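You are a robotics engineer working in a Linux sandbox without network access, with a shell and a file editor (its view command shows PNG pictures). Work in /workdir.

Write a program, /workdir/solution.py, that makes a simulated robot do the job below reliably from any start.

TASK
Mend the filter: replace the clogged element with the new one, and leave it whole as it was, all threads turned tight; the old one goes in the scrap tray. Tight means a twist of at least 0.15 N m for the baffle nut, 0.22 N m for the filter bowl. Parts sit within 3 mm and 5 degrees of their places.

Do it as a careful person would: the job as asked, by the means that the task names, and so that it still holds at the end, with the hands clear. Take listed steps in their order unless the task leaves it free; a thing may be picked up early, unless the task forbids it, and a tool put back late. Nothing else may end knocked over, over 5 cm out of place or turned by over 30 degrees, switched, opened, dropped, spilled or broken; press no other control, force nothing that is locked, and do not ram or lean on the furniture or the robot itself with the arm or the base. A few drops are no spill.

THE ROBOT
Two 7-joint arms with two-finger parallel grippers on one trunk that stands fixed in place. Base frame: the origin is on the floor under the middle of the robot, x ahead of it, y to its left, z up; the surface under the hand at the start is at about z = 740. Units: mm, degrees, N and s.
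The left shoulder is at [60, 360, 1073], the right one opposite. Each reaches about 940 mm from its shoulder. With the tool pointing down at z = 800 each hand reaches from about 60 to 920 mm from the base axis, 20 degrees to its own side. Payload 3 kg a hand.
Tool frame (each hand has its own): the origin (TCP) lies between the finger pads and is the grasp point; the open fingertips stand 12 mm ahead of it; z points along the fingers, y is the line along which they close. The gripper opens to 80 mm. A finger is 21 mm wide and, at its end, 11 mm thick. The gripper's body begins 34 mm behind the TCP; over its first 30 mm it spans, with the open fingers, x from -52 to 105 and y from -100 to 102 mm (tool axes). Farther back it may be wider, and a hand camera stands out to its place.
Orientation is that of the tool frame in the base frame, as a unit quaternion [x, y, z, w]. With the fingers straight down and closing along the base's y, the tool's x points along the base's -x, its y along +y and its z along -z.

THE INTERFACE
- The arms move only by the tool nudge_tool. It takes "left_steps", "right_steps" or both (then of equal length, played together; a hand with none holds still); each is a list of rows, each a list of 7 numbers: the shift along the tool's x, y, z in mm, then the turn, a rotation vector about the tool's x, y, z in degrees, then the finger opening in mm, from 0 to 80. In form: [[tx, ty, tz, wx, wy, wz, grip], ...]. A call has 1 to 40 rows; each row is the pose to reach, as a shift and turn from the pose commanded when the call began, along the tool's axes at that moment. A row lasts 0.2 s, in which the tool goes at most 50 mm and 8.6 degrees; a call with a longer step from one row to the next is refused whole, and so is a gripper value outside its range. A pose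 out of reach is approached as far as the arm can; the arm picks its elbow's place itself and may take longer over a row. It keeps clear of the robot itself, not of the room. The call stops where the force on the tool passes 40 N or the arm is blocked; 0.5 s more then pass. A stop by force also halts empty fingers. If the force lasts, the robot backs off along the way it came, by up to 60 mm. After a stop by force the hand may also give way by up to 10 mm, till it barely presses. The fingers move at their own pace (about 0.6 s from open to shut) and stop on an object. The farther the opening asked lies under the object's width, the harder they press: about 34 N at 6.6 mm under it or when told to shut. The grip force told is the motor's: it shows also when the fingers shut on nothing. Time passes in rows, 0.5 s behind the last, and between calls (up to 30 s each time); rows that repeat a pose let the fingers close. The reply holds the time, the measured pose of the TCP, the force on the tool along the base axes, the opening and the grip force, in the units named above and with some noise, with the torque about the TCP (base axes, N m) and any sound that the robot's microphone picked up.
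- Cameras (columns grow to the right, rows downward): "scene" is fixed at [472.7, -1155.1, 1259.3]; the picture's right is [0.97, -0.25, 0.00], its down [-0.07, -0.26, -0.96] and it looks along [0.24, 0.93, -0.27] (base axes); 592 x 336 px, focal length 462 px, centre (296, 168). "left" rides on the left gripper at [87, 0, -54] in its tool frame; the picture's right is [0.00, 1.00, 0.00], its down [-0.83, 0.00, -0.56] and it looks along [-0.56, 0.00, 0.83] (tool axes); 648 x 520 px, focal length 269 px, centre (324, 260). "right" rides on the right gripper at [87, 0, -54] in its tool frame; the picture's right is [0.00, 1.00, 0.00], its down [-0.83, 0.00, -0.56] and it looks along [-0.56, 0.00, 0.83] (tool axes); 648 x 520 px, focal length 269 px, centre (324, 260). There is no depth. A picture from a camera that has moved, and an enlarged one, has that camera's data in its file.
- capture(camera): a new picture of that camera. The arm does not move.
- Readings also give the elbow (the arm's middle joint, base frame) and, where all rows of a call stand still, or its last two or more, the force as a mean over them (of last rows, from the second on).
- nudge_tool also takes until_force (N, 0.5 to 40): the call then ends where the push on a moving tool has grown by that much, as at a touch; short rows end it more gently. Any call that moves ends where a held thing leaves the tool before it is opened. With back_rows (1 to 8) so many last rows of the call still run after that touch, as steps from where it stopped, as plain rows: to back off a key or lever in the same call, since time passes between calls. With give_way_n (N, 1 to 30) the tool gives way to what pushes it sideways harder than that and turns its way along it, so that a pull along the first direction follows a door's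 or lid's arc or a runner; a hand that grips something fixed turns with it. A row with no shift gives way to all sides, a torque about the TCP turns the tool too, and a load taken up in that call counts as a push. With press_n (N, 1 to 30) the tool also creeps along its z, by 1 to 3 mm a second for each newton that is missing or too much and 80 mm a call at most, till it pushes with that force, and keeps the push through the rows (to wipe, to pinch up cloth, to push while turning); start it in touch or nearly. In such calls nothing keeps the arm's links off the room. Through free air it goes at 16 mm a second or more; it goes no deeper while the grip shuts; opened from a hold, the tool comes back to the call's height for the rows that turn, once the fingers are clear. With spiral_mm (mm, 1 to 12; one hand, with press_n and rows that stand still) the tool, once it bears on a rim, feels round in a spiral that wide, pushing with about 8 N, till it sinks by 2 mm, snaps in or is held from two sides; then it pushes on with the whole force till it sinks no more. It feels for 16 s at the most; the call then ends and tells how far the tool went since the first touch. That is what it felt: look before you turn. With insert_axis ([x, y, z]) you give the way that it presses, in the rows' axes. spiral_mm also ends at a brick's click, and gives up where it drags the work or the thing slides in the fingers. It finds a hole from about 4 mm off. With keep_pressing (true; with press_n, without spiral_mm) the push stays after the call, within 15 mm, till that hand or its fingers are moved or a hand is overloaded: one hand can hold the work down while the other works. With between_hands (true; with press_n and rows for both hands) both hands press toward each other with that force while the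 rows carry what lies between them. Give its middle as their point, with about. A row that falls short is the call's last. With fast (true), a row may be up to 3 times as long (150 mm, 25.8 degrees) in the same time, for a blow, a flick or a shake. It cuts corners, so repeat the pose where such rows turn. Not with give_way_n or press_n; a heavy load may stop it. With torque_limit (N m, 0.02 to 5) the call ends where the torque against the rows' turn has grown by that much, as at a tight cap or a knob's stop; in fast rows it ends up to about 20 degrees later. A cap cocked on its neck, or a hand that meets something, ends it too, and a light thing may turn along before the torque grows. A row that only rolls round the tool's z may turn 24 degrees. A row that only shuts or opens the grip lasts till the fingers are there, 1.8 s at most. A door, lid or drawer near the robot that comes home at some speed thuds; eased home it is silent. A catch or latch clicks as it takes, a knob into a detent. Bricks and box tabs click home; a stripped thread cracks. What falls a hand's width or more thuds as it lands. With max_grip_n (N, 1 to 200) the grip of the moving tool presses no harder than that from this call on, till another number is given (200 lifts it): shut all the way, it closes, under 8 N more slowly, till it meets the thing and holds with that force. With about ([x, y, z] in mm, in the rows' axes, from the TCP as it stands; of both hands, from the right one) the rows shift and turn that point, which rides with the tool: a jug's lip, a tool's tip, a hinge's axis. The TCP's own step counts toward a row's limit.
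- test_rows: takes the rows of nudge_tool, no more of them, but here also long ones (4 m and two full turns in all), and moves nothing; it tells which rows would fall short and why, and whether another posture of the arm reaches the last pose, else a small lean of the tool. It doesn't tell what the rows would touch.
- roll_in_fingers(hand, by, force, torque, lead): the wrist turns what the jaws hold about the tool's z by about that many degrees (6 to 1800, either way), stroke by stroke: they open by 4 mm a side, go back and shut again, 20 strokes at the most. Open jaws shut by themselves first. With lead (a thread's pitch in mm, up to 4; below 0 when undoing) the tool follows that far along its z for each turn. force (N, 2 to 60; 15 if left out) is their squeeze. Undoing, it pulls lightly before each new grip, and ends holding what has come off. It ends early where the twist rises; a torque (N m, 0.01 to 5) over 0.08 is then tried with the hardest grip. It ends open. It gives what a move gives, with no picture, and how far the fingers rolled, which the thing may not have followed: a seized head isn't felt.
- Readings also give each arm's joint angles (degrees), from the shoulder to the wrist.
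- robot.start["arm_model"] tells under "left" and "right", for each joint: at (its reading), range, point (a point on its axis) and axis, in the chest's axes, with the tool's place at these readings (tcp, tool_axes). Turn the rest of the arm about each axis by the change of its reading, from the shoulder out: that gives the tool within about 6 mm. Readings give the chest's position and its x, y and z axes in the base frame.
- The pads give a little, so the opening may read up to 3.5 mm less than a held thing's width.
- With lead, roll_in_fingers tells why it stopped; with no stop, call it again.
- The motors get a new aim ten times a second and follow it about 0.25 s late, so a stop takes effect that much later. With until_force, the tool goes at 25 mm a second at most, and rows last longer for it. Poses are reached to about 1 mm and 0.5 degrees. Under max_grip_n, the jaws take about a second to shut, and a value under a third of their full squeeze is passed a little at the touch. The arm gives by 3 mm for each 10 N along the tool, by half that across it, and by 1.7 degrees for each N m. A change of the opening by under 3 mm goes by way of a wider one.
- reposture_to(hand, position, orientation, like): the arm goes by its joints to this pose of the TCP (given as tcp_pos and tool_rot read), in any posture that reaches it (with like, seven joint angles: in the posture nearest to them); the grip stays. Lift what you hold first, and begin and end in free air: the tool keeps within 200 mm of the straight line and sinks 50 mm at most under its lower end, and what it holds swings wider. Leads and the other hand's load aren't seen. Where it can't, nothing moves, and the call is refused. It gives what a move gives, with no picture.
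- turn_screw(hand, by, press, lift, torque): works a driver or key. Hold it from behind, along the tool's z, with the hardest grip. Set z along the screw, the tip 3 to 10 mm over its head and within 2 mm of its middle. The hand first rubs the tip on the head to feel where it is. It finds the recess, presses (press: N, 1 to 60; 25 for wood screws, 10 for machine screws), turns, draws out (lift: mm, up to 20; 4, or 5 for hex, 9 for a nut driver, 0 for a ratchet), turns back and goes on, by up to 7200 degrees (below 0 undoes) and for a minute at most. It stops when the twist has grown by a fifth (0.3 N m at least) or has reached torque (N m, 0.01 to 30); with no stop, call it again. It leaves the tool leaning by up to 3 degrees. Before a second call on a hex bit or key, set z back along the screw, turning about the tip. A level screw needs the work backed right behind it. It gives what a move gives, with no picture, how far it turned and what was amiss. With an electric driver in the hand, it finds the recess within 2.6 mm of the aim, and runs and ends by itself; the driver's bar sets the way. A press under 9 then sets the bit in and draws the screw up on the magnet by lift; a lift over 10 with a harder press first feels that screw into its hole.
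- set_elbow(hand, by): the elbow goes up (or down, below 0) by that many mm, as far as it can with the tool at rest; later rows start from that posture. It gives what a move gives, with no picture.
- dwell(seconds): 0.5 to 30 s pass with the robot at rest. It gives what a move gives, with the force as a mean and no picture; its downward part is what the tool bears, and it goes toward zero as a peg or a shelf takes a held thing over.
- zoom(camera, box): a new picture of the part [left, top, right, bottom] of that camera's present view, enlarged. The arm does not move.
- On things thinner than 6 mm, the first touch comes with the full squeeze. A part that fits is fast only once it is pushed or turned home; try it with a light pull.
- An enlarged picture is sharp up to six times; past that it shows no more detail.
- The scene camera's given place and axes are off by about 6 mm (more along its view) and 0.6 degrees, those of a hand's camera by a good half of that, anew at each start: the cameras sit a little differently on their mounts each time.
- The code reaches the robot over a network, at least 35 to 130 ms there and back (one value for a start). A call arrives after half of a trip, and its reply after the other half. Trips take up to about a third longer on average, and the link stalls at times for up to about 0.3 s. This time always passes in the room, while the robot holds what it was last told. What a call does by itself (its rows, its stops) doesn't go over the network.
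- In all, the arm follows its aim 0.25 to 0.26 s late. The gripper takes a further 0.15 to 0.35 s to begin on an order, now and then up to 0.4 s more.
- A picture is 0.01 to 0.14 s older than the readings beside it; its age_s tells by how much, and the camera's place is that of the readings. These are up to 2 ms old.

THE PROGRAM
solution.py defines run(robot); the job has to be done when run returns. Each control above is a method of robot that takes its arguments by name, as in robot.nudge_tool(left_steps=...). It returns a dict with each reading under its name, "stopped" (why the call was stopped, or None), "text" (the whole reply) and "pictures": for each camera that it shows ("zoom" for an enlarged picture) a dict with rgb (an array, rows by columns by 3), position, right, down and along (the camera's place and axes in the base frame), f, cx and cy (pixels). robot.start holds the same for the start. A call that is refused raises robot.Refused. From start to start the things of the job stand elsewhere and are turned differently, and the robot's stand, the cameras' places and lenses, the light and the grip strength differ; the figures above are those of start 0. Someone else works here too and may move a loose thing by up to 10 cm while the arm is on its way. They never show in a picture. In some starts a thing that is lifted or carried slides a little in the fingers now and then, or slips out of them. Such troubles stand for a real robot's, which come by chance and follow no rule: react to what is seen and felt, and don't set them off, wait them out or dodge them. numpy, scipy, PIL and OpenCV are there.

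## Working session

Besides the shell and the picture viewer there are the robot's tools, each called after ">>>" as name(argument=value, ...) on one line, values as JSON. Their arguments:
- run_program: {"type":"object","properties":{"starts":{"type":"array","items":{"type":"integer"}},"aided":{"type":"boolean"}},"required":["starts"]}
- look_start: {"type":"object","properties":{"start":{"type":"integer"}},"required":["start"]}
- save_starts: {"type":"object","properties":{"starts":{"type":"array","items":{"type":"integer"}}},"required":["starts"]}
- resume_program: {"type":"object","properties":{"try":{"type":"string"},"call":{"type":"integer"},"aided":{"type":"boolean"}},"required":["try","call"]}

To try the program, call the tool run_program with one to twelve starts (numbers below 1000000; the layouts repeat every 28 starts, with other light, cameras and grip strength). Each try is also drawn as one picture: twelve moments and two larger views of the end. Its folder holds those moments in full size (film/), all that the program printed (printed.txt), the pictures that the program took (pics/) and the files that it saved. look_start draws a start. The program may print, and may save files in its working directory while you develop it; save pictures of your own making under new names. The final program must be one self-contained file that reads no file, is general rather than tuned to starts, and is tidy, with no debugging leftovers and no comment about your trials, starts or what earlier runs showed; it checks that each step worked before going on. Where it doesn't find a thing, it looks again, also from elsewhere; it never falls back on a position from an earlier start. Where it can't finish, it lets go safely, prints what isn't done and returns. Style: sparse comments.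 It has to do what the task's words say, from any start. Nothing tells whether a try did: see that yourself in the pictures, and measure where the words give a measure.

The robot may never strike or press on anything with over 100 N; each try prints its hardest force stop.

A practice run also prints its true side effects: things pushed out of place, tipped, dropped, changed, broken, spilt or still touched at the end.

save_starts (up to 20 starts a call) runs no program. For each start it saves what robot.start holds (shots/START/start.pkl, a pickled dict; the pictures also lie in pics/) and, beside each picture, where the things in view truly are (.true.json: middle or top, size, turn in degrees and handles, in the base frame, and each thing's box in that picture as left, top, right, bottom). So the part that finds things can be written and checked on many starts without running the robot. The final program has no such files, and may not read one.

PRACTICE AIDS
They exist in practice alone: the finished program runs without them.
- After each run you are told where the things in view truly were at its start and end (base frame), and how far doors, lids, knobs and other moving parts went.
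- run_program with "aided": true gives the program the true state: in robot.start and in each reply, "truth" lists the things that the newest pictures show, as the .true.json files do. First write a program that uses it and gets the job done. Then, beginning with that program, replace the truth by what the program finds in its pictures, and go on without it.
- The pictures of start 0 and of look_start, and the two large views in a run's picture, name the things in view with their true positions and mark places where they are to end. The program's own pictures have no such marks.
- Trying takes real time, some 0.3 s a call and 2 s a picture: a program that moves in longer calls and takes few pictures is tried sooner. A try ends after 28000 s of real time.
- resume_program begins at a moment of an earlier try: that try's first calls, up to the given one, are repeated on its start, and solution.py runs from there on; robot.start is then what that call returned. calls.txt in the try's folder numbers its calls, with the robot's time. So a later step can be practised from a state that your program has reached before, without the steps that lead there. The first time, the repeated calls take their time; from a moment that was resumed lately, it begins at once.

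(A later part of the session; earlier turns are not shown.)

>>> run_program(starts=[27,11,101,0,1,2,7,9,10,16], aided=true)

```text
start 27: the program ran to its end; ended at 1276 s after 484 calls; force stops 1, the hardest at 40 N; side effects: flt bowl on the floor; picture: runs/026_start27/film.png
truly, at the start (base frame, mm): new element middle [830.0, -171.0, 758.0], turned -128.0 degrees; baffle nut middle [730.0, -90.0, 852.0], turned -90.0 degrees; filter bowl middle [730.0, -90.0, 847.0], turned -90.0 degrees; bowl guard middle [730.0, -90.0, 834.0], turned -90.0 degrees; clogged element middle [730.0, -90.0, 824.0], turned -90.0 degrees; flt scrap top [830.0, 100.0, 744.0], turned -90.0 degrees; scrap tray middle [830.0, 100.0, 755.0], turned -90.0 degrees
truly, at the end (base frame, mm): new element middle [730.0, -90.0, 824.0], turned -128.0 degrees; baffle nut middle [730.0, -90.0, 852.0], turned -137.0 degrees; filter bowl middle [762.0, 509.0, 24.0], turned -178.0 degrees; bowl guard middle [699.0, -254.0, 778.0], turned -89.0 degrees; clogged element middle [831.0, 100.0, 762.0], turned -89.0 degrees; flt scrap top [830.0, 100.0, 744.0], turned -90.0 degrees; front cap middle [689.0, -485.0, 766.0], turned -90.0 degrees; buffer ring middle [695.0, -555.0, 766.0], turned 0.0 degrees; black barrel middle [802.0, -473.0, 809.0], turned 0.0 degrees; barrel board middle [740.0, -510.0, 752.0], turned -90.0 degrees

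start 11: the program ran to its end; ended at 1293 s after 439 calls; force stops 0; side effects: flt bowl on the floor; flt guard was dropped, not set down; flt bowl was dropped, not set down; picture: runs/026_start11/film.png
truly, at the start (base frame, mm): new element middle [834.0, -88.0, 758.0], turned 153.0 degrees; baffle nut middle [730.0, 10.0, 852.0], turned -90.0 degrees; filter bowl middle [730.0, 10.0, 847.0], turned -90.0 degrees; bowl guard middle [730.0, 10.0, 834.0], turned -90.0 degrees; clogged element middle [730.0, 10.0, 824.0], turned -90.0 degrees; flt scrap top [830.0, 200.0, 744.0], turned -90.0 degrees; front cap middle [689.0, -385.0, 766.0], turned -90.0 degrees; spares block middle [820.0, -170.0, 751.0], turned -90.0 degrees; black barrel middle [802.0, -373.0, 809.0], turned 0.0 degrees; scrap tray middle [830.0, 200.0, 755.0], turned -90.0 degrees; buffer ring middle [695.0, -455.0, 766.0], turned 0.0 degrees; barrel board middle [740.0, -410.0, 752.0], turned -90.0 degrees; piston rod middle [802.0, -452.0, 843.0], turned 0.0 degrees
truly, at the end (base frame, mm): new element middle [730.0, 9.0, 824.0], turned 152.0 degrees; baffle nut middle [730.0, 10.0, 852.0], turned -102.0 degrees; filter bowl middle [320.0, 458.0, 24.0], turned 55.0 degrees; bowl guard middle [693.0, -145.0, 778.0], turned -4.0 degrees; clogged element middle [830.0, 199.0, 762.0], turned -89.0 degrees; flt scrap top [830.0, 200.0, 744.0], turned -90.0 degrees; front cap middle [689.0, -385.0, 766.0], turned -90.0 degrees; buffer ring middle [695.0, -455.0, 766.0], turned 0.0 degrees; rear cap middle [693.0, -580.0, 837.0], turned -90.0 degrees; barrel board middle [740.0, -410.0, 752.0], turned -90.0 degrees; black barrel middle [802.0, -373.0, 809.0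], turned 0.0 degrees; piston rod middle [802.0, -452.0, 843.0], turned 0.0 degrees

start 101: the program ran to its end; ended at 1008 s after 307 calls; force stops 0; side effects: none; picture: runs/026_start101/film.png
truly, at the start (base frame, mm): new element middle [784.0, -246.0, 758.0], turned -23.0 degrees; baffle nut middle [730.0, 10.0, 852.0], turned -90.0 degrees; filter bowl middle [730.0, 10.0, 847.0], turned -90.0 degrees; bowl guard middle [730.0, 10.0, 834.0], turned -90.0 degrees; clogged element middle [730.0, 10.0, 824.0], turned -90.0 degrees; flt scrap top [869.0, -66.0, 744.0], turned 5.0 degrees; front cap middle [689.0, -385.0, 766.0], turned -90.0 degrees; black barrel middle [802.0, -373.0, 809.0], turned 0.0 degrees; buffer ring middle [695.0, -455.0, 766.0], turned 0.0 degrees
truly, at the end (base frame, mm): new element middle [784.0, -246.0, 758.0], turned -23.0 degrees; filter bowl middle [614.0, 129.0, 791.0], turned -158.0 degrees; bowl guard middle [682.0, -149.0, 778.0], turned -92.0 degrees; clogged element middle [730.0, 10.0, 824.0], turned -90.0 degrees; flt scrap top [869.0, -66.0, 744.0], turned 5.0 degrees; front cap middle [689.0, -385.0, 766.0], turned -90.0 degrees; buffer ring middle [695.0, -455.0, 766.0], turned 0.0 degrees; rear cap middle [693.0, -580.0, 837.0], turned -90.0 degrees; barrel board middle [740.0, -410.0, 752.0], turned -90.0 degrees; black barrel middle [802.0, -373.0, 809.0], turned 0.0 degrees; piston rod middle [802.0, -452.0, 843.0], turned 0.0 degrees

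start 0: the program ran to its end; ended at 1572 s after 627 calls; force stops 0; side effects: none; picture: runs/026_start0/film.png
truly, at the start (base frame, mm): new element middle [690.0, -162.0, 764.0], turned -51.0 degrees; baffle nut middle [730.0, -90.0, 852.0], turned -90.0 degrees; filter bowl middle [730.0, -90.0, 847.0], turned -90.0 degrees; bowl guard middle [730.0, -90.0, 834.0], turned -90.0 degrees; clogged element middle [730.0, -90.0, 824.0], turned -90.0 degrees; flt scrap top [830.0, 100.0, 744.0], turned -90.0 degrees; spares block middle [674.0, -205.0, 751.0], turned -130.0 degrees; front cap middle [689.0, -485.0, 766.0], turned -90.0 degrees; scrap tray middle [830.0, 100.0, 755.0], turned -90.0 degrees; black barrel middle [802.0, -473.0, 809.0], turned 0.0 degrees; buffer ring middle [695.0, -555.0, 766.0], turned 0.0 degrees; barrel board middle [740.0, -510.0, 752.0], turned -90.0 degrees
truly, at the end (base frame, mm): new element middle [730.0, -91.0, 824.0], turned -29.0 degrees; baffle nut middle [730.0, -90.0, 852.0], turned 56.0 degrees; filter bowl middle [730.0, -90.0, 848.0], turned -24.0 degrees; bowl guard middle [730.0, -90.0, 834.0], turned -28.0 degrees; clogged element middle [832.0, 98.0, 762.0], turned -91.0 degrees; flt scrap top [830.0, 100.0, 744.0], turned -90.0 degrees; front cap middle [688.0, -485.0, 766.0], turned -90.0 degrees; buffer ring middle [695.0, -555.0, 766.0], turned 0.0 degrees; black barrel middle [802.0, -473.0, 809.0], turned 0.0 degrees; spares block middle [673.0, -205.0, 751.0], turned -130.0 degrees; barrel board middle [740.0, -510.0, 752.0], turned -90.0 degrees

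start 1: the program ran to its end; ended at 1481 s after 564 calls; force stops 0; side effects: none; picture: runs/026_start1/film.png
truly, at the start (base frame, mm): new element middle [701.0, -2.0, 758.0], turned -149.0 degrees; baffle nut middle [730.0, -90.0, 852.0], turned -90.0 degrees; filter bowl middle [730.0, -90.0, 847.0], turned -90.0 degrees; bowl guard middle [730.0, -90.0, 834.0], turned -90.0 degrees; clogged element middle [730.0, -90.0, 824.0], turned -90.0 degrees; flt scrap top [830.0, 100.0, 744.0], turned -90.0 degrees; black barrel middle [802.0, -473.0, 809.0], turned 0.0 degrees; spares block middle [820.0, -270.0, 751.0], turned -90.0 degrees; scrap tray middle [830.0, 100.0, 755.0], turned -90.0 degrees; front cap middle [689.0, -485.0, 766.0], turned -90.0 degrees
truly, at the end (base frame, mm): new element middle [730.0, -91.0, 824.0], turned -158.0 degrees; baffle nut middle [730.0, -90.0, 852.0], turned -109.0 degrees; filter bowl middle [730.0, -90.0, 847.0], turned -30.0 degrees; bowl guard middle [730.0, -90.0, 834.0], turned 35.0 degrees; clogged element middle [830.0, 100.0, 762.0], turned -91.0 degrees; flt scrap top [830.0, 100.0, 744.0], turned -90.0 degrees; front cap middle [689.0, -485.0, 766.0], turned -90.0 degrees; buffer ring middle [695.0, -555.0, 766.0], turned 0.0 degrees; black barrel middle [802.0, -473.0, 809.0], turned 0.0 degrees; barrel board middle [740.0, -510.0, 752.0], turned -90.0 degrees

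start 2: the program ran to its end; ended at 490 s after 159 calls; force stops 0; side effects: flt bowl on the floor; picture: runs/026_start2/film.png
truly, at the start (base frame, mm): new element middle [794.0, -71.0, 758.0], turned 174.0 degrees; baffle nut middle [730.0, -40.0, 852.0], turned -90.0 degrees; filter bowl middle [730.0, -40.0, 847.0], turned -90.0 degrees; bowl guard middle [730.0, -40.0, 834.0], turned -90.0 degrees; clogged element middle [730.0, -40.0, 824.0], turned -90.0 degrees; flt scrap top [830.0, 150.0, 744.0], turned -90.0 degrees
truly, at the end (base frame, mm): new element middle [794.0, -71.0, 758.0], turned 174.0 degrees; baffle nut middle [730.0, -40.0, 852.0], turned -90.0 degrees; filter bowl middle [728.0, -170.0, 24.0], turned -3.0 degrees; bowl guard middle [688.0, -200.0, 778.0], turned -88.0 degrees; clogged element middle [730.0, -40.0, 824.0], turned -90.0 degrees; flt scrap top [830.0, 150.0, 744.0], turned -90.0 degrees; front cap middle [689.0, -435.0, 766.0], turned -90.0 degrees; buffer ring middle [695.0, -505.0, 766.0], turned 0.0 degrees; black barrel middle [802.0, -423.0, 809.0], turned 0.0 degrees; barrel board middle [740.0, -460.0, 752.0], turned -90.0 degrees; piston rod middle [802.0, -502.0, 843.0], turned 0.0 degrees; rear cap middle [693.0, -630.0, 837.0], turned -90.0 degrees

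start 7: the program ran to its end; ended at 810 s after 340 calls; force stops 0; side effects: none; picture: runs/026_start7/film.png
truly, at the start (base frame, mm): new element middle [907.0, -214.0, 758.0], turned -90.0 degrees; baffle nut middle [730.0, 10.0, 852.0], turned -90.0 degrees; filter bowl middle [730.0, 10.0, 847.0], turned -90.0 degrees; bowl guard middle [730.0, 10.0, 834.0], turned -90.0 degrees; clogged element middle [730.0, 10.0, 824.0], turned -90.0 degrees; flt scrap top [830.0, 200.0, 744.0], turned -90.0 degrees; front cap middle [689.0, -385.0, 766.0], turned -90.0 degrees; black barrel middle [802.0, -373.0, 809.0], turned 0.0 degrees; buffer ring middle [695.0, -455.0, 766.0], turned 0.0 degrees; barrel board middle [740.0, -410.0, 752.0], turned -90.0 degrees; piston rod middle [802.0, -452.0, 843.0], turned 0.0 degrees; spares block middle [820.0, -170.0, 751.0], turned -90.0 degrees
truly, at the end (base frame, mm): new element middle [725.0, -89.0, 752.0], turned -24.0 degrees; baffle nut middle [590.0, -63.0, 749.0], turned -68.0 degrees; filter bowl middle [615.0, 128.0, 791.0], turned -59.0 degrees; bowl guard middle [688.0, -153.0, 778.0], turned -91.0 degrees; clogged element middle [834.0, 197.0, 762.0], turned -88.0 degrees; flt scrap top [830.0, 200.0, 744.0], turned -90.0 degrees; front cap middle [689.0, -385.0, 766.0], turned -90.0 degrees; buffer ring middle [695.0, -455.0, 766.0], turned 0.0 degrees; rear cap middle [693.0, -580.0, 837.0], turned -90.0 degrees; barrel board middle [740.0, -410.0, 752.0], turned -90.0 degrees; black barrel middle [802.0, -373.0, 809.0], turned 0.0 degrees; piston rod middle [802.0, -452.0, 843.0], turned 0.0 degrees

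start 9: the program ran to its end; ended at 1637 s after 709 calls; force stops 0; side effects: none; picture: runs/026_start9/film.png
truly, at the start (base frame, mm): new element middle [741.0, -171.0, 758.0], turned 120.0 degrees; baffle nut middle [730.0, -90.0, 852.0], turned -90.0 degrees; filter bowl middle [730.0, -90.0, 847.0], turned -90.0 degrees; bowl guard middle [730.0, -90.0, 834.0], turned -90.0 degrees; clogged element middle [730.0, -90.0, 824.0], turned -90.0 degrees; flt scrap top [830.0, 100.0, 744.0], turned -90.0 degrees; scrap tray middle [830.0, 100.0, 755.0], turned -90.0 degrees
truly, at the end (base frame, mm): new element middle [730.0, -90.0, 824.0], turned -155.0 degrees; baffle nut middle [730.0, -90.0, 852.0], turned -76.0 degrees; filter bowl middle [730.0, -90.0, 848.0], turned -146.0 degrees; bowl guard middle [730.0, -90.0, 834.0], turned -89.0 degrees; clogged element middle [825.0, 102.0, 762.0], turned -88.0 degrees; flt scrap top [830.0, 100.0, 744.0], turned -90.0 degrees; front cap middle [689.0, -485.0, 766.0], turned -90.0 degrees; buffer ring middle [695.0, -555.0, 766.0], turned 0.0 degrees; black barrel middle [802.0, -473.0, 809.0], turned 0.0 degrees; barrel board middle [740.0, -510.0, 752.0], turned -90.0 degrees

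start 10: the program ran to its end; ended at 1119 s after 491 calls; force stops 0; side effects: flt old was dropped, not set down; picture: runs/026_start10/film.png
truly, at the start (base frame, mm): new element middle [810.0, -181.0, 772.0], turned 45.0 degrees; baffle nut middle [730.0, -90.0, 852.0], turned -90.0 degrees; filter bowl middle [730.0, -90.0, 847.0], turned -90.0 degrees; bowl guard middle [730.0, -90.0, 834.0], turned -90.0 degrees; clogged element middle [730.0, -90.0, 824.0], turned -90.0 degrees; flt scrap top [830.0, 100.0, 744.0], turned -90.0 degrees; front cap middle [689.0, -485.0, 766.0], turned -90.0 degrees; black barrel middle [802.0, -473.0, 809.0], turned 0.0 degrees; buffer ring middle [695.0, -555.0, 766.0], turned 0.0 degrees; barrel board middle [740.0, -510.0, 752.0], turned -90.0 degrees; piston rod middle [802.0, -552.0, 843.0], turned 0.0 degrees
truly, at the end (base frame, mm): new element middle [812.0, -181.0, 772.0], turned 44.0 degrees; baffle nut middle [799.0, -318.0, 749.0], turned -76.0 degrees; filter bowl middle [663.0, 72.0, 791.0], turned -153.0 degrees; bowl guard middle [686.0, -253.0, 778.0], turned -88.0 degrees; clogged element middle [822.0, 15.0, 752.0], turned -72.0 degrees; flt scrap top [843.0, 104.0, 744.0], turned -87.0 degrees; front cap middle [689.0, -485.0, 766.0], turned -90.0 degrees; buffer ring middle [695.0, -555.0, 766.0], turned 0.0 degrees; black barrel middle [802.0, -473.0, 809.0], turned 0.0 degrees; barrel board middle [740.0, -510.0, 752.0], turned -90.0 degrees

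start 16: the program ran to its end; ended at 1512 s after 638 calls; force stops 0; side effects: none; picture: runs/026_start16/film.png
truly, at the start (base frame, mm): new element middle [651.0, -177.0, 752.0], turned -111.0 degrees; baffle nut middle [730.0, -40.0, 852.0], turned -90.0 degrees; filter bowl middle [730.0, -40.0, 847.0], turned -90.0 degrees; bowl guard middle [730.0, -40.0, 834.0], turned -90.0 degrees; clogged element middle [730.0, -40.0, 824.0], turned -90.0 degrees; flt scrap top [830.0, 150.0, 744.0], turned -90.0 degrees; spares block middle [722.0, -194.0, 751.0], turned -116.0 degrees; front cap middle [689.0, -435.0, 766.0], turned -90.0 degrees
truly, at the end (base frame, mm): new element middle [730.0, -39.0, 824.0], turned -53.0 degrees; baffle nut middle [730.0, -40.0, 852.0], turned -98.0 degrees; filter bowl middle [730.0, -40.0, 848.0], turned 77.0 degrees; bowl guard middle [730.0, -40.0, 834.0], turned -90.0 degrees; clogged element middle [829.0, 153.0, 762.0], turned -88.0 degrees; flt scrap top [830.0, 150.0, 744.0], turned -90.0 degrees; front cap middle [689.0, -435.0, 766.0], turned -90.0 degrees; buffer ring middle [695.0, -505.0, 766.0], turned 0.0 degrees; black barrel middle [802.0, -423.0, 809.0], turned 0.0 degrees; barrel board middle [740.0, -460.0, 752.0], turned -90.0 degrees; piston rod middle [802.0, -502.0, 843.0], turned 0.0 degrees; rear cap middle [693.0, -630.0, 837.0], turned -90.0 degrees
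```

```bash
cd /workdir; cat > tr.sh <<'EOF'
#!/bin/bash
# compact: drops as one line each; other troubles counted
for d in runs/$1_*; do echo "== ${d#runs/}"; grep -E "Trouble|Stopped|Error|END|LOCATED" $d/log.txt | sed -E 's/Trouble on the way to ([a-z]+)[^:]*: /\1: /; s/Not done.*//; s/ +/ /g; s/ axis \[[^]]*\]//; s/ from the fingers//; s/ t[0-9]+ LOCATED [a-z]+ ([a-z]+) \[[^]]*\] (t[0-9]+) s([0-9.]+) T\[([-0-9]+), ([-0-9]+), ([-0-9]+)\] (t[0-9]+).*/ @(\4,\5,\6) \7 seen \2 \3/; s/the (bowl|filter|baffle|clogged|new) (guard|bowl|nut|element)/\1 \2/; s/something is in the way/BUMP/; s/ cpu.*//' | tr '\n' ' ' | sed -E 's/ (take|put|fit|see|find|Stopped|END)/\n\1/g' | cut -c1-150 | uniq -c | sed -E 's/^ +1 //'; done
EOF
./tr.sh 026
```

```text
== 026_start0
take: bowl guard slipped.  @(759,-384,769) t90
seen t90 0.89
take: filter bowl slipped.  @(730,-90,854) t0
seen t0 0.82
take: baffle nut slipped.  @(657,-276,753) t108
seen t107 0.85
take: BUMP.  @(657,-276,753) t108
seen t108 0.90
take: BUMP.  @(657,-276,753) t108
seen t108 0.86
take: BUMP.  @(657,-276,753) t108
seen t108 0.89
take: baffle nut is not where it was.  @(587,-246,753) t108
seen t108 0.81
fit: baffle nut slipped.  @(653,-296,749) t0
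seen t0 1.00
fit: bowl guard did not snap in as it was.  @(730,-90,834) t0
seen t0 0.72  @(832,98,762) t0
seen t0 0.89
END t 1572.4 
== 026_start1
take: filter bowl slipped.  @(743,-112,875) t36
seen t35 0.87
take: baffle nut slipped.  @(602,-159,749) t0
seen t0 1.00
put: clogged element slipped.  @(830,100,762) t0
seen t0 0.83
fit: filter bowl slipped.  @(704,150,764) t90
seen t90 0.93
fit: filter bowl is not where it was.  @(704,150,764) t90
seen t90 0.96
fit: bowl guard slipped.  @(739,-357,769) t90
seen t90 0.99  @(830,100,762) t0
seen t0 0.84
END t 1480.7 
== 026_start10
take: filter bowl slipped.  @(757,42,784) t63
seen t63 0.80
take: baffle nut slipped.  @(780,-203,749) t0
seen t0 1.00
take: BUMP.  @(780,-203,749) t0
seen t0 0.99
take: BUMP.  @(780,-203,749) t0
seen t0 0.99
take: BUMP.  @(780,-203,749) t0
seen t0 0.99
take: BUMP.  @(780,-203,749) t0
seen t0 0.99
take: BUMP.  @(780,-203,749) t0
seen t0 0.99
take: BUMP.  @(780,-203,749) t0
seen t0 0.99
put: clogged element slipped.  @(822,15,752) t90
seen t90 0.78
put: BUMP.  @(822,15,752) t90
seen t90 0.96
put: BUMP.  @(822,15,752) t90
seen t90 0.93
put: BUMP.  @(822,15,752) t90
seen t90 0.96
put: BUMP.  @(822,15,752) t90
seen t90 0.96
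put: BUMP.  @(822,15,752) t90
seen t90 0.91
put: BUMP.  @(822,15,752) t90
seen t90 0.95
put: BUMP.
Stopped: 8 tries to
put clogged element in the scrap tray failed. 
END t 1119.0 
== 026_start101
take: bowl guard slipped.  @(730,10,835) t0
seen t0 0.78
take: filter bowl slipped.  @(730,10,854) t0
seen t0 0.92
take: baffle nut slipped.
Stopped: baffle nut was not found. 
END t 1008.2 
== 026_start11
take: bowl guard slipped.  @(650,-110,769) t90
seen t90 0.74
take: baffle nut slipped.  @(568,-47,749) t0
seen t0 1.00
fit: filter bowl slipped.
Stopped: filter bowl was not found. 
END t 1293.0 
== 026_start16
take: bowl guard slipped.  @(674,134,769) t90
seen t90 0.98
take: filter bowl slipped.  @(786,-265,791) t0
seen t0 0.97
fit: new element slipped.  @(669,-183,759) t117
seen t69 0.79
fit: baffle nut slipped.  @(587,21,749) t0
seen t0 1.00
fit: the fingers shut to 0 mm, which is not baffle nut.  @(587,21,749) t0
seen t0 1.00
fit: filter bowl slipped.  @(820,-171,763) t90
seen t90 0.80
fit: filter bowl is not where it was.  @(820,-171,763) t90
seen t90 0.81  @(829,153,762) t0
seen t0 0.86
END t 1512.2 
== 026_start2
take: bowl guard slipped.  @(730,-40,835) t0
seen t0 0.80
take: filter bowl slipped.
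Stopped: filter bowl was not found. 
END t 490.1 
== 026_start27
take: filter bowl slipped.  @(685,88,764) t90
seen t90 0.77
fit: filter bowl slipped.
Stopped: filter bowl was not found. 
END t 1276.0 
== 026_start7
take: the right arm did not arrive (INJECTED SLIP).  @(690,-152,778) t0
seen t0 0.93
fit: new element is not where it was.  @(857,-258,758) t0
seen t0 0.91
fit: new element slipped.  @(725,-89,752) t90
seen t90 0.98
fit: BUMP.  @(725,-89,752) t90
seen t90 0.99
fit: BUMP.  @(725,-89,752) t90
seen t90 0.99
fit: BUMP.  @(725,-89,752) t90
seen t90 0.98
fit: BUMP.  @(725,-89,752) t90
seen t90 0.98
fit: BUMP.  @(725,-89,752) t90
seen t90 0.98
fit: BUMP.
Stopped: 8 tries to
fit new element failed. 
END t 809.9 
== 026_start9
take: bowl guard slipped.  @(665,63,778) t0
seen t0 0.90
take: filter bowl slipped.  @(681,-292,791) t0
seen t0 0.99
take: baffle nut slipped.  @(608,-155,749) t180
seen t180 0.93
fit: new element slipped.  @(724,-223,752) t90
seen t90 0.85
fit: new element slipped.  @(599,-48,752) t90
seen t90 0.83
fit: baffle nut slipped.  @(637,-157,749) t0
seen t0 0.73
fit: filter bowl slipped.  @(633,-213,764) t90
seen t90 0.88
fit: bowl guard slipped.  @(730,-90,835) t0
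seen t0 0.74
fit: bowl guard slipped.  @(730,-90,835) t0
seen t0 0.74  @(825,102,762) t0
seen t0 0.75
END t 1636.6 
```

```bash
cd /workdir && ls && cat build.sh && wc -l src/* && cat dev.py && cat src/a_base.py
```

```text
build.sh
dev.py
dv.py
e1.py
e10.py
e2.py
e3.py
e4.py
e5.py
e6.py
e7.py
e8.py
e9.py
lib0.py
lib1.py
mont.py
pics
runs
shots
solution.py
src
src_v1
src_v2
start0
tab.py
tr.sh
vis.py
#!/bin/bash
cd /workdir
cat src/a_base.py src/b_vision.py src/c_map.py src/d_arm.py src/e_job.py > vis.py
if [ "$1" = final ]; then cp vis.py solution.py; else cat vis.py dev.py > solution.py; fi
python3 -m pyflakes vis.py 2>/dev/null; python3 -c "import solution" && wc -l vis.py
  145 src/a_base.py
  296 src/b_vision.py
  165 src/c_map.py
  252 src/d_arm.py
  460 src/e_job.py
 1318 total


# ================= development harness
import pickle, traceback, time as _time, zlib
np.set_printoptions(precision=1, suppress=True, linewidth=220)
LOG = []; _print = print
def print(*a, **k):
    LOG.append(' '.join(str(x) for x in a))
class Spy:
    def __init__(s, r):
        s.r, s.start, s.Refused = r, r.start, r.Refused
        s.T = {}; s.fresh = {}; s.clock = 0; s.note(r.start); s.n = 0
        s.rng = np.random.default_rng(zlib.crc32(repr((r.start['left_tcp_pos'], r.start['right_tcp_pos'], SEED)).encode()))
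        s.budget = None; s.used = set()
    def note(s, rep):
        s.clock = rep.get('clock', s.clock)
        if rep.get('pictures') and rep.get('truth') is not None:
            s.fresh = {t['name']: t for t in rep['truth']}; s.T.update(s.fresh)
    def inject(s, f, kw):
        side = 'left' if 'left_steps' in kw else 'right'; arm = [a for a in JOB[0].arms if a.side == side][0]
        title = JOB[0].steps[0][0] if JOB[0].steps else ''
        if not arm.load or 'press_n' in kw: return None
        if title not in s.used:
            s.used.add(title); s.budget = s.rng.uniform(5, 400) if s.rng.random() < SLIP.get(arm.load.name, 0) else None
        if s.budget is None: return None
        rows = kw[side + '_steps']; P = np.vstack([[0, 0, 0], np.array(rows)[:, :3]]); d = np.cumsum(np.linalg.norm(np.diff(P, axis=0), axis=1))
        if d[-1] < s.budget: s.budget -= d[-1]; return None
        k = int(np.searchsorted(d, s.budget)); s.budget = None; w = min(80, arm.load.width + 14)
        new = rows[:k] + [r[:6] + [w] for r in (rows[k:] + rows[-1:] * 2)[:3]]
        f(**{side + '_steps': new}); rep = f(**{side + '_steps': [[0] * 7] * 5}); rep = dict(rep); rep['stopped'] = 'INJECTED SLIP'
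        return rep
    def __getattr__(s, name):
        f = getattr(s.r, name)
        def call(**kw):
            rep = (name == 'nudge_tool' and SLIP and s.inject(f, kw)) or f(**kw); s.note(rep); s.n += 1
            ex = [l for l in rep['text'].split('\n') if l.startswith(('heard', 'fingers rolled', 'the right tool', 'the left tool'))]
            if name == 'test_rows':
                if 'every row is in reach' not in rep: print('   test:', rep['text'][:120])
            elif rep.get('stopped') or ex:
                side = kw.get('hand') or ('left' if 'left_steps' in kw else 'right')
                print(f"   t{s.clock:.0f} {side[0]} {rep.get(side+'_tcp_pos')} w{rep.get(side+'_grip_width')} F{[int(x) for x in rep.get(side+'_wrist_force')]}", (rep['stopped'] or '').split(';')[0].replace('the force on the tool changed by as much as was asked','touch').replace('stopped in ','').replace(f' ({side} hand)','')[:100], [e.replace(f'the {side} tool went since the first touch','went') for e in ex] or '')
            return rep
        return call
PLANS = []; SPY = None; SAVED = []; TAG = ['']
def tp(name):
    t = SPY.fresh.get(name) or SPY.T.get(name)
    return 'T?' if not t else f"T{[int(x) for x in t['centre']]} t{t['tilt']} y{t['yaw']:.0f}" + ('' if name in SPY.fresh else '(old)')
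def fmt(p): return 'None' if p is None else f'{p.mid} t{p.tilt:.0f} s{p.score:.2f}'
_vinit = View.__init__
def vinit(self, pic, camera, rows=None, level=None):
    _vinit(self, pic, camera, rows, level)
    if SAVE and TAG[0]:
        SAVED.append(dict(tag=TAG[0], pic={**pic, 'rgb': cv2.imencode('.jpg', pic['rgb'], [cv2.IMWRITE_JPEG_QUALITY, 98, cv2.IMWRITE_JPEG_SAMPLING_FACTOR, cv2.IMWRITE_JPEG_SAMPLING_FACTOR_444])[1]}, rows=rows, level=level, cam=(camera.cast, camera.shift, camera.turn), truth=dict(SPY.fresh), clock=SPY.clock,
                          arms={a.side: (a.aim.p, a.aim.rot.as_matrix(), a.reading('grip_width'), a.grasp and (a.grasp.mid.copy(), a.grasp.axis)) for a in JOB[0].arms}))
View.__init__ = vinit
JOB = []
def hook(name, before=None, after=None, cls=Job):
    f = getattr(cls, name)
    def g(self, *a, **k):
        old = TAG[0]
        if before: before(self, *a)
        try:
            out = f(self, *a, **k)
        finally:
            TAG[0] = old
        if after: after(self, out, *a)
        return out
    setattr(cls, name, g)
def tag(t): TAG[0] = t
def a_survey(self, out, _):
    print(f't{SPY.clock:.0f} filter', self.bench.filter, tp('bowl guard'), 'win %.1f' % self.windows, 'tray', None if self.bench.tray is None else self.bench.tray.mean(0), tp('scrap tray'))
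hook('survey', None, a_survey)
hook('hunt', lambda s, part, *a: tag('hunt ' + part.name))
hook('look_for_tray', lambda s: tag('tray scrap tray'), lambda s, out: print(f'  t{SPY.clock:.0f} tray', s.bench.tray.mean(0), np.linalg.norm(np.diff(s.bench.tray[:3], axis=0), axis=1), tp('scrap tray')))
hook('examine', lambda s, part, *a: tag('examine ' + part.name), lambda s, out, part, p, v: print(f'  t{SPY.clock:.0f} examine', part.name, fmt(p), '->', fmt(out), tp(part.name)))
hook('locate', None, lambda s, out, part: print(f'  t{SPY.clock:.0f} LOCATED', part.name, fmt(s.bench.poses[part]), 'axis', (100 * s.bench.poses[part].axis).round(), tp(part.name)))
def a_plan(self, out, part, goal, detour):
    arm, aim, grip, target = out
    import copy; b = self.bench; PLANS.append(dict(n=SPY.n, part=part.name, poses={p.name: (q.mid, q.axis, q.turn) for p, q in b.poses.items()}, fixed=b.fixed.astype(np.int16), filter=b.filter, tray=b.tray, goal=goal and (goal.mid, goal.axis), tilt=goal.slack if goal else 0, detour=detour, shoulders=[a.shoulder for a in self.arms]))
    print(f'  t{SPY.clock:.0f} #{SPY.n} plan', part.name, arm.side, aim.p, 'yaw %.0f' % aim.yaw, aim.lean, 'h%.0f o%.0f' % (grip.hold, grip.opening), '->', target.mid, 'goal' if target is goal else 'spot' if target.tilt < 45 else 'LYING')
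hook('plan', None, a_plan)
hook('delivery', None, lambda s, aim, arm, *a: print(f'  t{SPY.clock:.0f} deliver', aim.p, 'yaw %.0f' % aim.yaw, aim.lean))
TW = []
hook('twist', None, lambda s, out: TW.append(int(100 * out)), Arm)
def yaw_now(s, arm, part):
    s.robot.capture(camera=arm.side); return tp(part.name)
hook('screw_on', lambda s, arm, part: print('  engaged', yaw_now(s, arm, part)), lambda s, out, arm, part: print('  rolled', yaw_now(s, arm, part)))
hook('tighten', lambda *a: TW.clear(), lambda s, out, arm, part: print('  twists', TW, yaw_now(s, arm, part)))
_fit = fit; LAST = [None]
def fit(*a, **k):
    LAST[0] = _fit(*a, **k); return LAST[0]
def b_down(self, h): LAST[0] = None; tag('down ' + self.load.name); self.before = self.load_pose()
hook('load_is_down', b_down, lambda s, out, h: LAST[0] and print(f'  t{SPY.clock:.0f} down?', out, s.load.name, s.before.mid, 'seen', fmt(LAST[0]), tp(s.load.name)), Arm)
_confirm = Job.confirm
def confirm(self, arm, part, pose):
    tag('confirm ' + part.name); out = None
    try:
        out = _confirm(self, arm, part, pose); return out
    finally:
        tag(''); print(f'  t{SPY.clock:.0f} confirm', part.name, pose.mid, '->', fmt(LAST[0]), tp(part.name), 'turn %.0f' % out.turn if part is GUARD and out else '')
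Job.confirm = confirm
_init = Job.__init__
def init(self, robot):
    _init(self, robot); JOB.append(self)
Job.__init__ = init
_run = run
def run(robot):
    global SPY
    SPY = Spy(robot)
    try:
        _run(SPY)
    except Exception:
        print(traceback.format_exc())
    print('END t', SPY.clock, 'cpu', _time.process_time())
    open('log.txt', 'w').write('\n'.join(LOG) + '\n')
    pickle.dump(PLANS, open('plans.pkl', 'wb'))
    if SAVE: pickle.dump(SAVED, open('views.pkl', 'wb'))
SAVE = True; SEED = 0
SLIP = {p.name: 0.5 for p in (GUARD, BOWL, NUT, OLD, NEW)}
"""Replace the element of the air filter: take it apart, scrap the old element, build it up again."""
from dataclasses import dataclass, replace

import cv2
import numpy as np
from scipy import ndimage
from scipy.spatial.transform import Rotation as Rot

TABLE = 740.0
UP = np.array([0.0, 0.0, 1.0])
DOWN = Rot.from_quat([0, 1, 0, 0])
BENCH = (480, 1000, -700, 460)  # x and y range that is searched and mapped
HEAD = TABLE + 56
TRAY_FLOOR, TRAY_RIM = TABLE + 4, TABLE + 31
FILTER_BODY = ((52, HEAD), (22, HEAD + 10), (3, HEAD + 60))  # radius and top of head, thread and stud
PICTURE = np.array([648, 520])
ABOVE_FINGERS = 332  # picture rows that the open fingers never reach
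GAPE, LOOSE = 22, 14  # how much wider than a part the fingers open to take it, and to leave it
STANDOFF = 60
SIDES = (-45, 45, 125, -125)  # turns of the hand from which to look
TRIES = 8


class Failed(Exception):
    """The job cannot go on."""


class Retry(Exception):
    """A step went amiss and may be tried again."""


@dataclass(frozen=True)
class Part:
    """A round part; heights count along its axis from its foot."""
    name: str
    spot: tuple       # (colour, radius, height) of the patch that is searched for
    look: tuple       # (colour, radius, from, to) of each piece that the cameras see
    body: tuple       # (radius, from, to) of each piece that takes up room
    hold: float       # height of the TCP in the grip
    width: float      # opening in that grip
    seat: float       # height of its foot above the table when fitted
    lean_ok: float    # tilt from which it safely drops back on its foot
    squeeze: float
    sure: float = 0.7  # outline score from which a close look is believed
    rest: float = 90.0  # tilt when it lies on its side
    bore: float = 0.0
    either_way: bool = False
    pitch: float = 0.0
    turns: float = 0.0
    tight: float = 0.0

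    @property
    def radius(self):
        return max(r for r, _, _ in self.body)

    @property
    def length(self):
        return self.body[-1][2]

    def drop(self, rise):
        """How far its lowest point lies under its middle, given the upward share of its axis."""
        flat = np.sqrt(np.maximum(1 - rise ** 2, 0))
        return np.max([r * flat - (z - self.length / 2) * rise for r, *ends in self.body for z in ends], axis=0)


GUARD = Part('bowl guard', ('blue', 28, 38), (('blue', 27.6, 0, 75.5),), ((28.5, 0, 76),),
             hold=72, width=57, seat=56, lean_ok=18, squeeze=22, sure=0.6, either_way=True)
BOWL = Part('filter bowl', ('brass', 7, 87), (('dark', 24, 0, 10), ('glass', 24, 10, 80), ('brass', 5.2, 85.5, 90.5), ('dark', 4, 91, 101)),
            ((24, 0, 80), (7, 80, 102)), hold=71, width=47, seat=56, lean_ok=10, squeeze=25,
            pitch=2.0, turns=3.0, tight=0.22)
NUT = Part('baffle nut', ('dark', 13, 6), (('dark', 16.5, 0, 3.5), ('dark', 10.5, 3.5, 19)),
           ((16.5, 0, 3.5), (10.5, 3.5, 19)), hold=18, width=21, seat=102, lean_ok=30, squeeze=22,
           rest=108, pitch=1.0, turns=6.0, tight=0.15)
OLD = Part('clogged element', ('brown', 13, 20), (('brown', 13.5, 0, 36),), ((13.5, 0, 36),),
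           hold=27, width=26, seat=66, lean_ok=18, squeeze=16, either_way=True)
NEW = replace(OLD, name='new element', spot=('pale', 13, 26), look=(('white', 13.5, 0, 36),),
              bore=8.5, sure=0.6)


@dataclass
class Pose:
    """Middle and foot-to-top axis of a part, with how well the pictures bear it out."""
    mid: np.ndarray
    axis: np.ndarray
    score: float = 0.0
    turn: float = 0.0  # about its axis, since the start
    slack: float = 0.0  # of a target: how far tilted from it the part may be let go

    @property
    def tilt(self):
        return float(np.degrees(np.arccos(np.clip(self.axis[2], -1, 1))))

    def at(self, part, height):
        return self.mid + self.axis * (height - part.length / 2)

    def lowest(self, part):
        return self.mid[2] - part.drop(self.axis[2])

    def flipped(self, part):
        """Turned end for end, with its widest piece left in place."""
        return Pose(2 * self.at(part, np.mean(part.body[0][1:])) - self.mid, -self.axis)


def standing(part, foot, **more):
    return Pose(np.asarray(foot, float) + UP * part.length / 2, UP, **more)


def resting(part, place, tilt, toward=180):
    """A target on the table."""
    axis = tilted(tilt, toward)
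    return Pose(np.array([*place, TABLE + part.drop(axis[2])]), axis, slack=15 if tilt else part.lean_ok)


def unit(v):
    v = np.asarray(v, float)
    return v / np.maximum(np.linalg.norm(v, axis=-1, keepdims=True), 1e-9)


def norm(v):
    return float(np.linalg.norm(v))


def wrap(angle, period=360.0):
    return (angle + period / 2) % period - period / 2


def tilted(tilt, toward):
    """Unit vectors tilted from the vertical toward a bearing."""
    tilt, toward = np.broadcast_arrays(np.radians(tilt), np.radians(toward))
    return np.stack([np.sin(tilt) * np.cos(toward), np.sin(tilt) * np.sin(toward), np.cos(tilt)], axis=-1)


def around(axis, angles):
    """Unit vectors square to an axis."""
    first = unit(np.cross(axis, [0.6, 0.7, 0.39]))
    return tilted(90, angles)[:, :2] @ [first, np.cross(axis, first)]


def bearing(v):
    return float(np.degrees(np.arctan2(v[1], v[0])))


def ramp(x, lo, hi):
    return np.clip((x - lo) / (hi - lo), 0, 1)
```

```bash
cd /workdir && cat src/d_arm.py
```

```text
# ---------------------------------------------------------------- the arms

def block(x, y, z, spacing=8):
    edges = [np.linspace(a, b, 2 + int((b - a) / s)) for (a, b), s in zip((x, y, z), (spacing, spacing, 26))]
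    return np.stack(np.meshgrid(*edges), axis=-1).reshape(-1, 3)


HAND = np.vstack([block((-31, 31), (-102, 102), (-40, -34), 10)[1::2], block((-41, 41), (-102, 102), (-92, -42), 14),
                  block((-53, -45), (-18, 18), (-85, -44)), block((48, 103), (-14, 14), (-70, -46)),
                  block((103, 112), (-14, 14), (-85, -56)), block((-55, 55), (-55, 55), (-230, -105), 28)])
FINGER = np.vstack([block((-10.5, 10.5), (1, 13), (-10, 12), 6), block((-10.5, 10.5), (8, 26), (-34, -22))])
PALM = 34  # behind the TCP
PITCHES, TURNS = np.arange(-180, 180, 5), np.arange(0, 360, 15)


def hand_points(opening):
    finger = FINGER + [0, opening / 2, 0]
    return np.vstack([HAND, finger, finger * [1, -1, 1]])


def frames(axis, pitches, turns):
    """Tool frames that close squarely across an axis, by turn about it and by pitch away from it."""
    side = unit(np.cross(UP, axis)) if abs(axis[2]) < 0.9999 else np.array([0.0, 1.0, 0.0])
    base = np.column_stack([np.cross(axis, side), side, -axis])
    about = Rot.from_rotvec(np.outer(turns, axis), degrees=True).as_matrix()
    return about[:, None] @ base @ Rot.from_rotvec(np.outer(pitches, [0, 1, 0]), degrees=True).as_matrix()


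@dataclass
class Grip:
    """A way to take a part: its pose once the fingers have squared it, the height held, and their opening before."""
    pose: Pose
    hold: float
    opening: float
    cost: float = 0.0


def leaving(part, target):
    return Grip(target, part.hold, part.width + LOOSE)


def grips(part, pose):
    """The ways to take a part. One that has fallen over may also be held lower, from its other end or askew."""
    if pose.tilt < 45:
        yield Grip(pose, part.hold, part.width + GAPE)
        return
    for way in (1, -1) if part in (OLD, NEW) else (1,):
        for hold in np.linspace(part.hold, 8, 1 + int(part.length // 37)):
            for skew in (0, 20, -20, 40, -40) if pose.tilt < 135 else (0,):
                opening = (2 * part.radius + 21 * abs(np.sin(np.radians(skew)))) / np.cos(np.radians(skew)) + 16
                axis = way * tilted(pose.tilt, bearing(pose.axis) + skew)
                mid = pose.mid + (way * pose.axis - axis) * (hold - part.length / 2)
                if opening <= 80:
                    yield Grip(Pose(mid, axis), hold, opening, 0.3 * abs(skew))


def leant(lean):
    return Rot.from_rotvec([lean[1], -lean[0], 0], degrees=True)


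def yaw_and_lean(rot):
    z = rot.apply(UP)
    lean = np.degrees(np.arctan2(norm(z[:2]), -z[2])) * unit(z[:2])
    return bearing((leant(lean).inv() * rot).apply([-1, 0, 0])), lean


@dataclass
class Aim:
    """A pose of the tool: pointing down, turned by yaw (not wrapped), then leant toward base x and y."""
    p: np.ndarray
    yaw: float
    lean: np.ndarray

    @property
    def rot(self):
        return leant(self.lean) * Rot.from_euler('z', self.yaw, degrees=True) * DOWN

    def moved(self, shift):
        return replace(self, p=self.p + shift)

    def back(self, distance):
        return self.moved(self.rot.apply([0, 0, -distance]))

    def at_least(self, z):
        return self.moved(UP * max(z - self.p[2], 0))

    def angle_to(self, other):
        return abs(other.yaw - self.yaw) + norm(other.lean - self.lean)

    def toward(self, other, t):
        return Aim(self.p + t * (other.p - self.p), self.yaw + t * (other.yaw - self.yaw),
                   self.lean + t * (other.lean - self.lean))

    def way_to(self, other, step, turn):
        n = int(np.ceil(max(norm(other.p - self.p) / step, self.angle_to(other) / turn, 1)))
        return [self.toward(other, (i + 1) / n) for i in range(n)]


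class Arm:
    def __init__(self, robot, side):
        self.robot, self.side = robot, side
        self.sign = 1 if side == 'left' else -1
        self.shoulder = np.array(robot.start['chest position']) + [60, 360 * self.sign, 0]
        self.camera = Camera()
        self.reply = robot.start
        self.aim = self.measured()
        self.opening = 80.0
        self.load = self.grasp = None  # the part held, and its pose in the tool's frame
        self.slipped = None
        self.heard = ''

    def reading(self, name):
        return self.reply[f'{self.side}_{name}']

    def measured(self):
        p = np.array(self.reading('tcp_pos'), float)
        yaw, lean = yaw_and_lean(Rot.from_quat(self.reading('tool_rot')))
        by_joint = bearing(p - self.shoulder) + self.sign * self.reading('joint angles')[6]
        return Aim(p, by_joint + wrap(yaw - by_joint), lean)

    def middle_yaw(self, p):
        """The yaw at which the last joint is in the middle of its range."""
        return bearing(p - self.shoulder) - 45 * self.sign

    def wrist(self, p, frame):
        """For tool poses: the shoulder's distance from the wrist, and the last joint's angle from its middle."""
        z = frame[..., 2]
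        span = p - 207 * z - self.shoulder
        out = unit(span - z * np.sum(span * z, axis=-1, keepdims=True))
        twist = np.degrees(np.arctan2(-np.sum(out * frame[..., 1], axis=-1), -np.sum(out * frame[..., 0], axis=-1)))
        return np.linalg.norm(span - 88 * out, axis=-1), wrap(twist + 45 * self.sign)

    def aim_of(self, p, frame):
        yaw, lean = yaw_and_lean(Rot.from_matrix(frame))
        by_joint = self.middle_yaw(p) + self.wrist(p, frame)[1]
        return Aim(p, by_joint + wrap(yaw - by_joint), lean)

    def strain(self, p, frame):
        """A cost for how near tool poses lie to the arm's limits; infinite beyond them."""
        z, (stretch, joint) = frame[..., 2], self.wrist(p, frame)
        outward = np.sum(z[..., :2] * unit((p - 207 * z - self.shoulder)[..., :2]), axis=-1)
        cost = 4 * ramp(stretch, 680, 708) + 3 * ramp(abs(joint), 100, 155) + 6 * ramp(outward, 0.4, 0.8)
        return np.where((stretch > 708) | (abs(joint) > 155) | (z[..., 2] > -0.55), np.inf, cost)

    def rows(self, way):
        inverse = self.aim.rot.inv()
        return {f'{self.side}_steps': [[*inverse.apply(a.p - self.aim.p).tolist(),
                                        *(inverse * a.rot).as_rotvec(degrees=True).tolist(), float(self.opening)]
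                                       for a in way]}

    def can_reach(self, goal):
        above = goal.at_least(min(self.aim.p[2], TABLE + 160))
        try:
            return 'every row is in reach' in self.robot.test_rows(**self.rows(self.aim.way_to(above, 200, 45) + [goal]))
        except self.robot.Refused:
            return False

    def go(self, goal=None, opening=None, step=40.0, turn=8.0, hold=0, **options):
        """Move in a straight line. Tells whether a touch or a twist ended the move."""
        self.opening = self.opening if opening is None else min(opening, 80.0)
        goal, misses = goal or self.aim, 0
        while misses < 3:
            way = self.aim.way_to(goal, min(step, 25) if self.load else step, turn)
            way += way[-1:] * hold
            size = int(min(40, 170 / turn)) if self.aim.angle_to(goal) > 170 else 40
            self.reply = self.robot.nudge_tool(**self.rows(way[:size]), **options)
            self.heard += str(self.reply.get('heard') or '')
            self.aim, real = way[:size][-1], self.measured()
            astray = norm(real.p - self.aim.p) > 6 or real.angle_to(self.aim) > 4
            if self.reply['stopped'] or astray or 'press_n' in options:
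                self.aim = real
            elif norm(self.reading('wrist_force')) < 2.5:
                self.aim = self.aim.toward(real, 0.4)
            self.check_load()
            if self.reply['stopped'] or 'press_n' in options:
                if options.keys() & {'until_force', 'torque_limit', 'press_n'}:
                    return True
                break
            if len(way) <= size and not astray:
                return False
            misses += astray
        raise Retry(f'the {self.side} arm did not arrive ({self.reply["stopped"] or "out of reach"})')

    def check_load(self):
        if self.load and self.reading('grip_width') < self.load.width - 8:
            self.slipped, self.load = self.load, None
            raise Retry(f'the {self.slipped.name} slipped from the fingers')

    def shut(self, part, force):
        self.go(opening=0, hold=6, max_grip_n=force)
        width = self.reading('grip_width')
        if not -4 < width - part.width < (14 if part is NUT else 4):
            self.go(opening=part.width + GAPE, hold=3)
            raise Retry(f'the fingers shut to {width:.0f} mm, which is not the {part.name}')

    def take(self, part, pose):
        self.shut(part, part.squeeze)
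        inverse = self.aim.rot.inv()
        self.load = part
        self.grasp = Pose(inverse.apply(pose.mid - self.aim.p) * [1, 0, 1], inverse.apply(pose.axis),
                          turn=pose.turn - self.aim.yaw)

    @property
    def pitch(self):
        return np.degrees(np.arctan2(self.grasp.axis[0], -self.grasp.axis[2]))

    def load_pose(self):
        rot = self.aim.rot
        return Pose(self.aim.p + rot.apply(self.grasp.mid), rot.apply(self.grasp.axis), turn=self.grasp.turn + self.aim.yaw)

    def load_is_down(self, height):
        """Whether the load reaches down to a height, if need be by having slid in the fingers."""
        pose = self.load_pose()
        if pose.lowest(self.load) > height:
            seen = fit([self.view(None)], self.load, pose, [6 * UP, self.aim.rot.apply([0, 1.5, 0])], rounds=12)
            slide = pose.mid[2] - seen.mid[2]
            if seen.score > 0.18 and 2 < slide < 22:
                self.grasp.mid -= self.aim.rot.inv().apply(slide * UP)
        return self.load_pose().lowest(self.load) <= height

    def press(self, force, **options):
        self.go(hold=3, press_n=force, insert_axis=self.aim.rot.inv().apply(-UP).tolist(), **options)

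    def release(self):
        part, self.load = self.load, None
        self.go(opening=max(part.width, self.reading('grip_width')) + LOOSE, hold=3)
        self.aim = self.measured()

    def roll(self, **options):
        """Turn what is between the jaws. Gives the angle, and the reason for stopping if there was one."""
        self.reply = self.robot.roll_in_fingers(hand=self.side, **options)
        self.aim = self.measured()
        self.opening = 0.0 if self.reading('gripper_force') > 3 else min(self.reading('grip_width'), 80.0)
        return abs(self.reply['fingers rolled']), self.reply['stopped'] or ''

    def twist(self):
        """The torque about the vertical, as a mean of several readings."""
        return np.mean([self.robot.dwell(seconds=0.5)[f'{self.side}_wrist_torque'][2] for _ in range(6)])

    def view(self, rows=ABOVE_FINGERS):
        return View(self.robot.capture(camera=self.side)['pictures'][self.side], self.camera, rows)

    def close_up(self, wide, point, radius):
        """An enlarged picture round a point, lit like the wide one."""
        uv, depth = wide.project(point)
        half = np.clip(radius * wide.f / depth, 45, 165) * np.array([1.25, 1.0])
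        uv = np.clip(uv, half, PICTURE - half)
        left, top, right, bottom = box = np.r_[uv - half, uv + half].astype(int).tolist()
        pic = self.robot.zoom(camera=self.side, box=box)['pictures']['zoom']
        return View(pic, self.camera, level=np.median(wide.all_light[top:bottom, left:right]))
```

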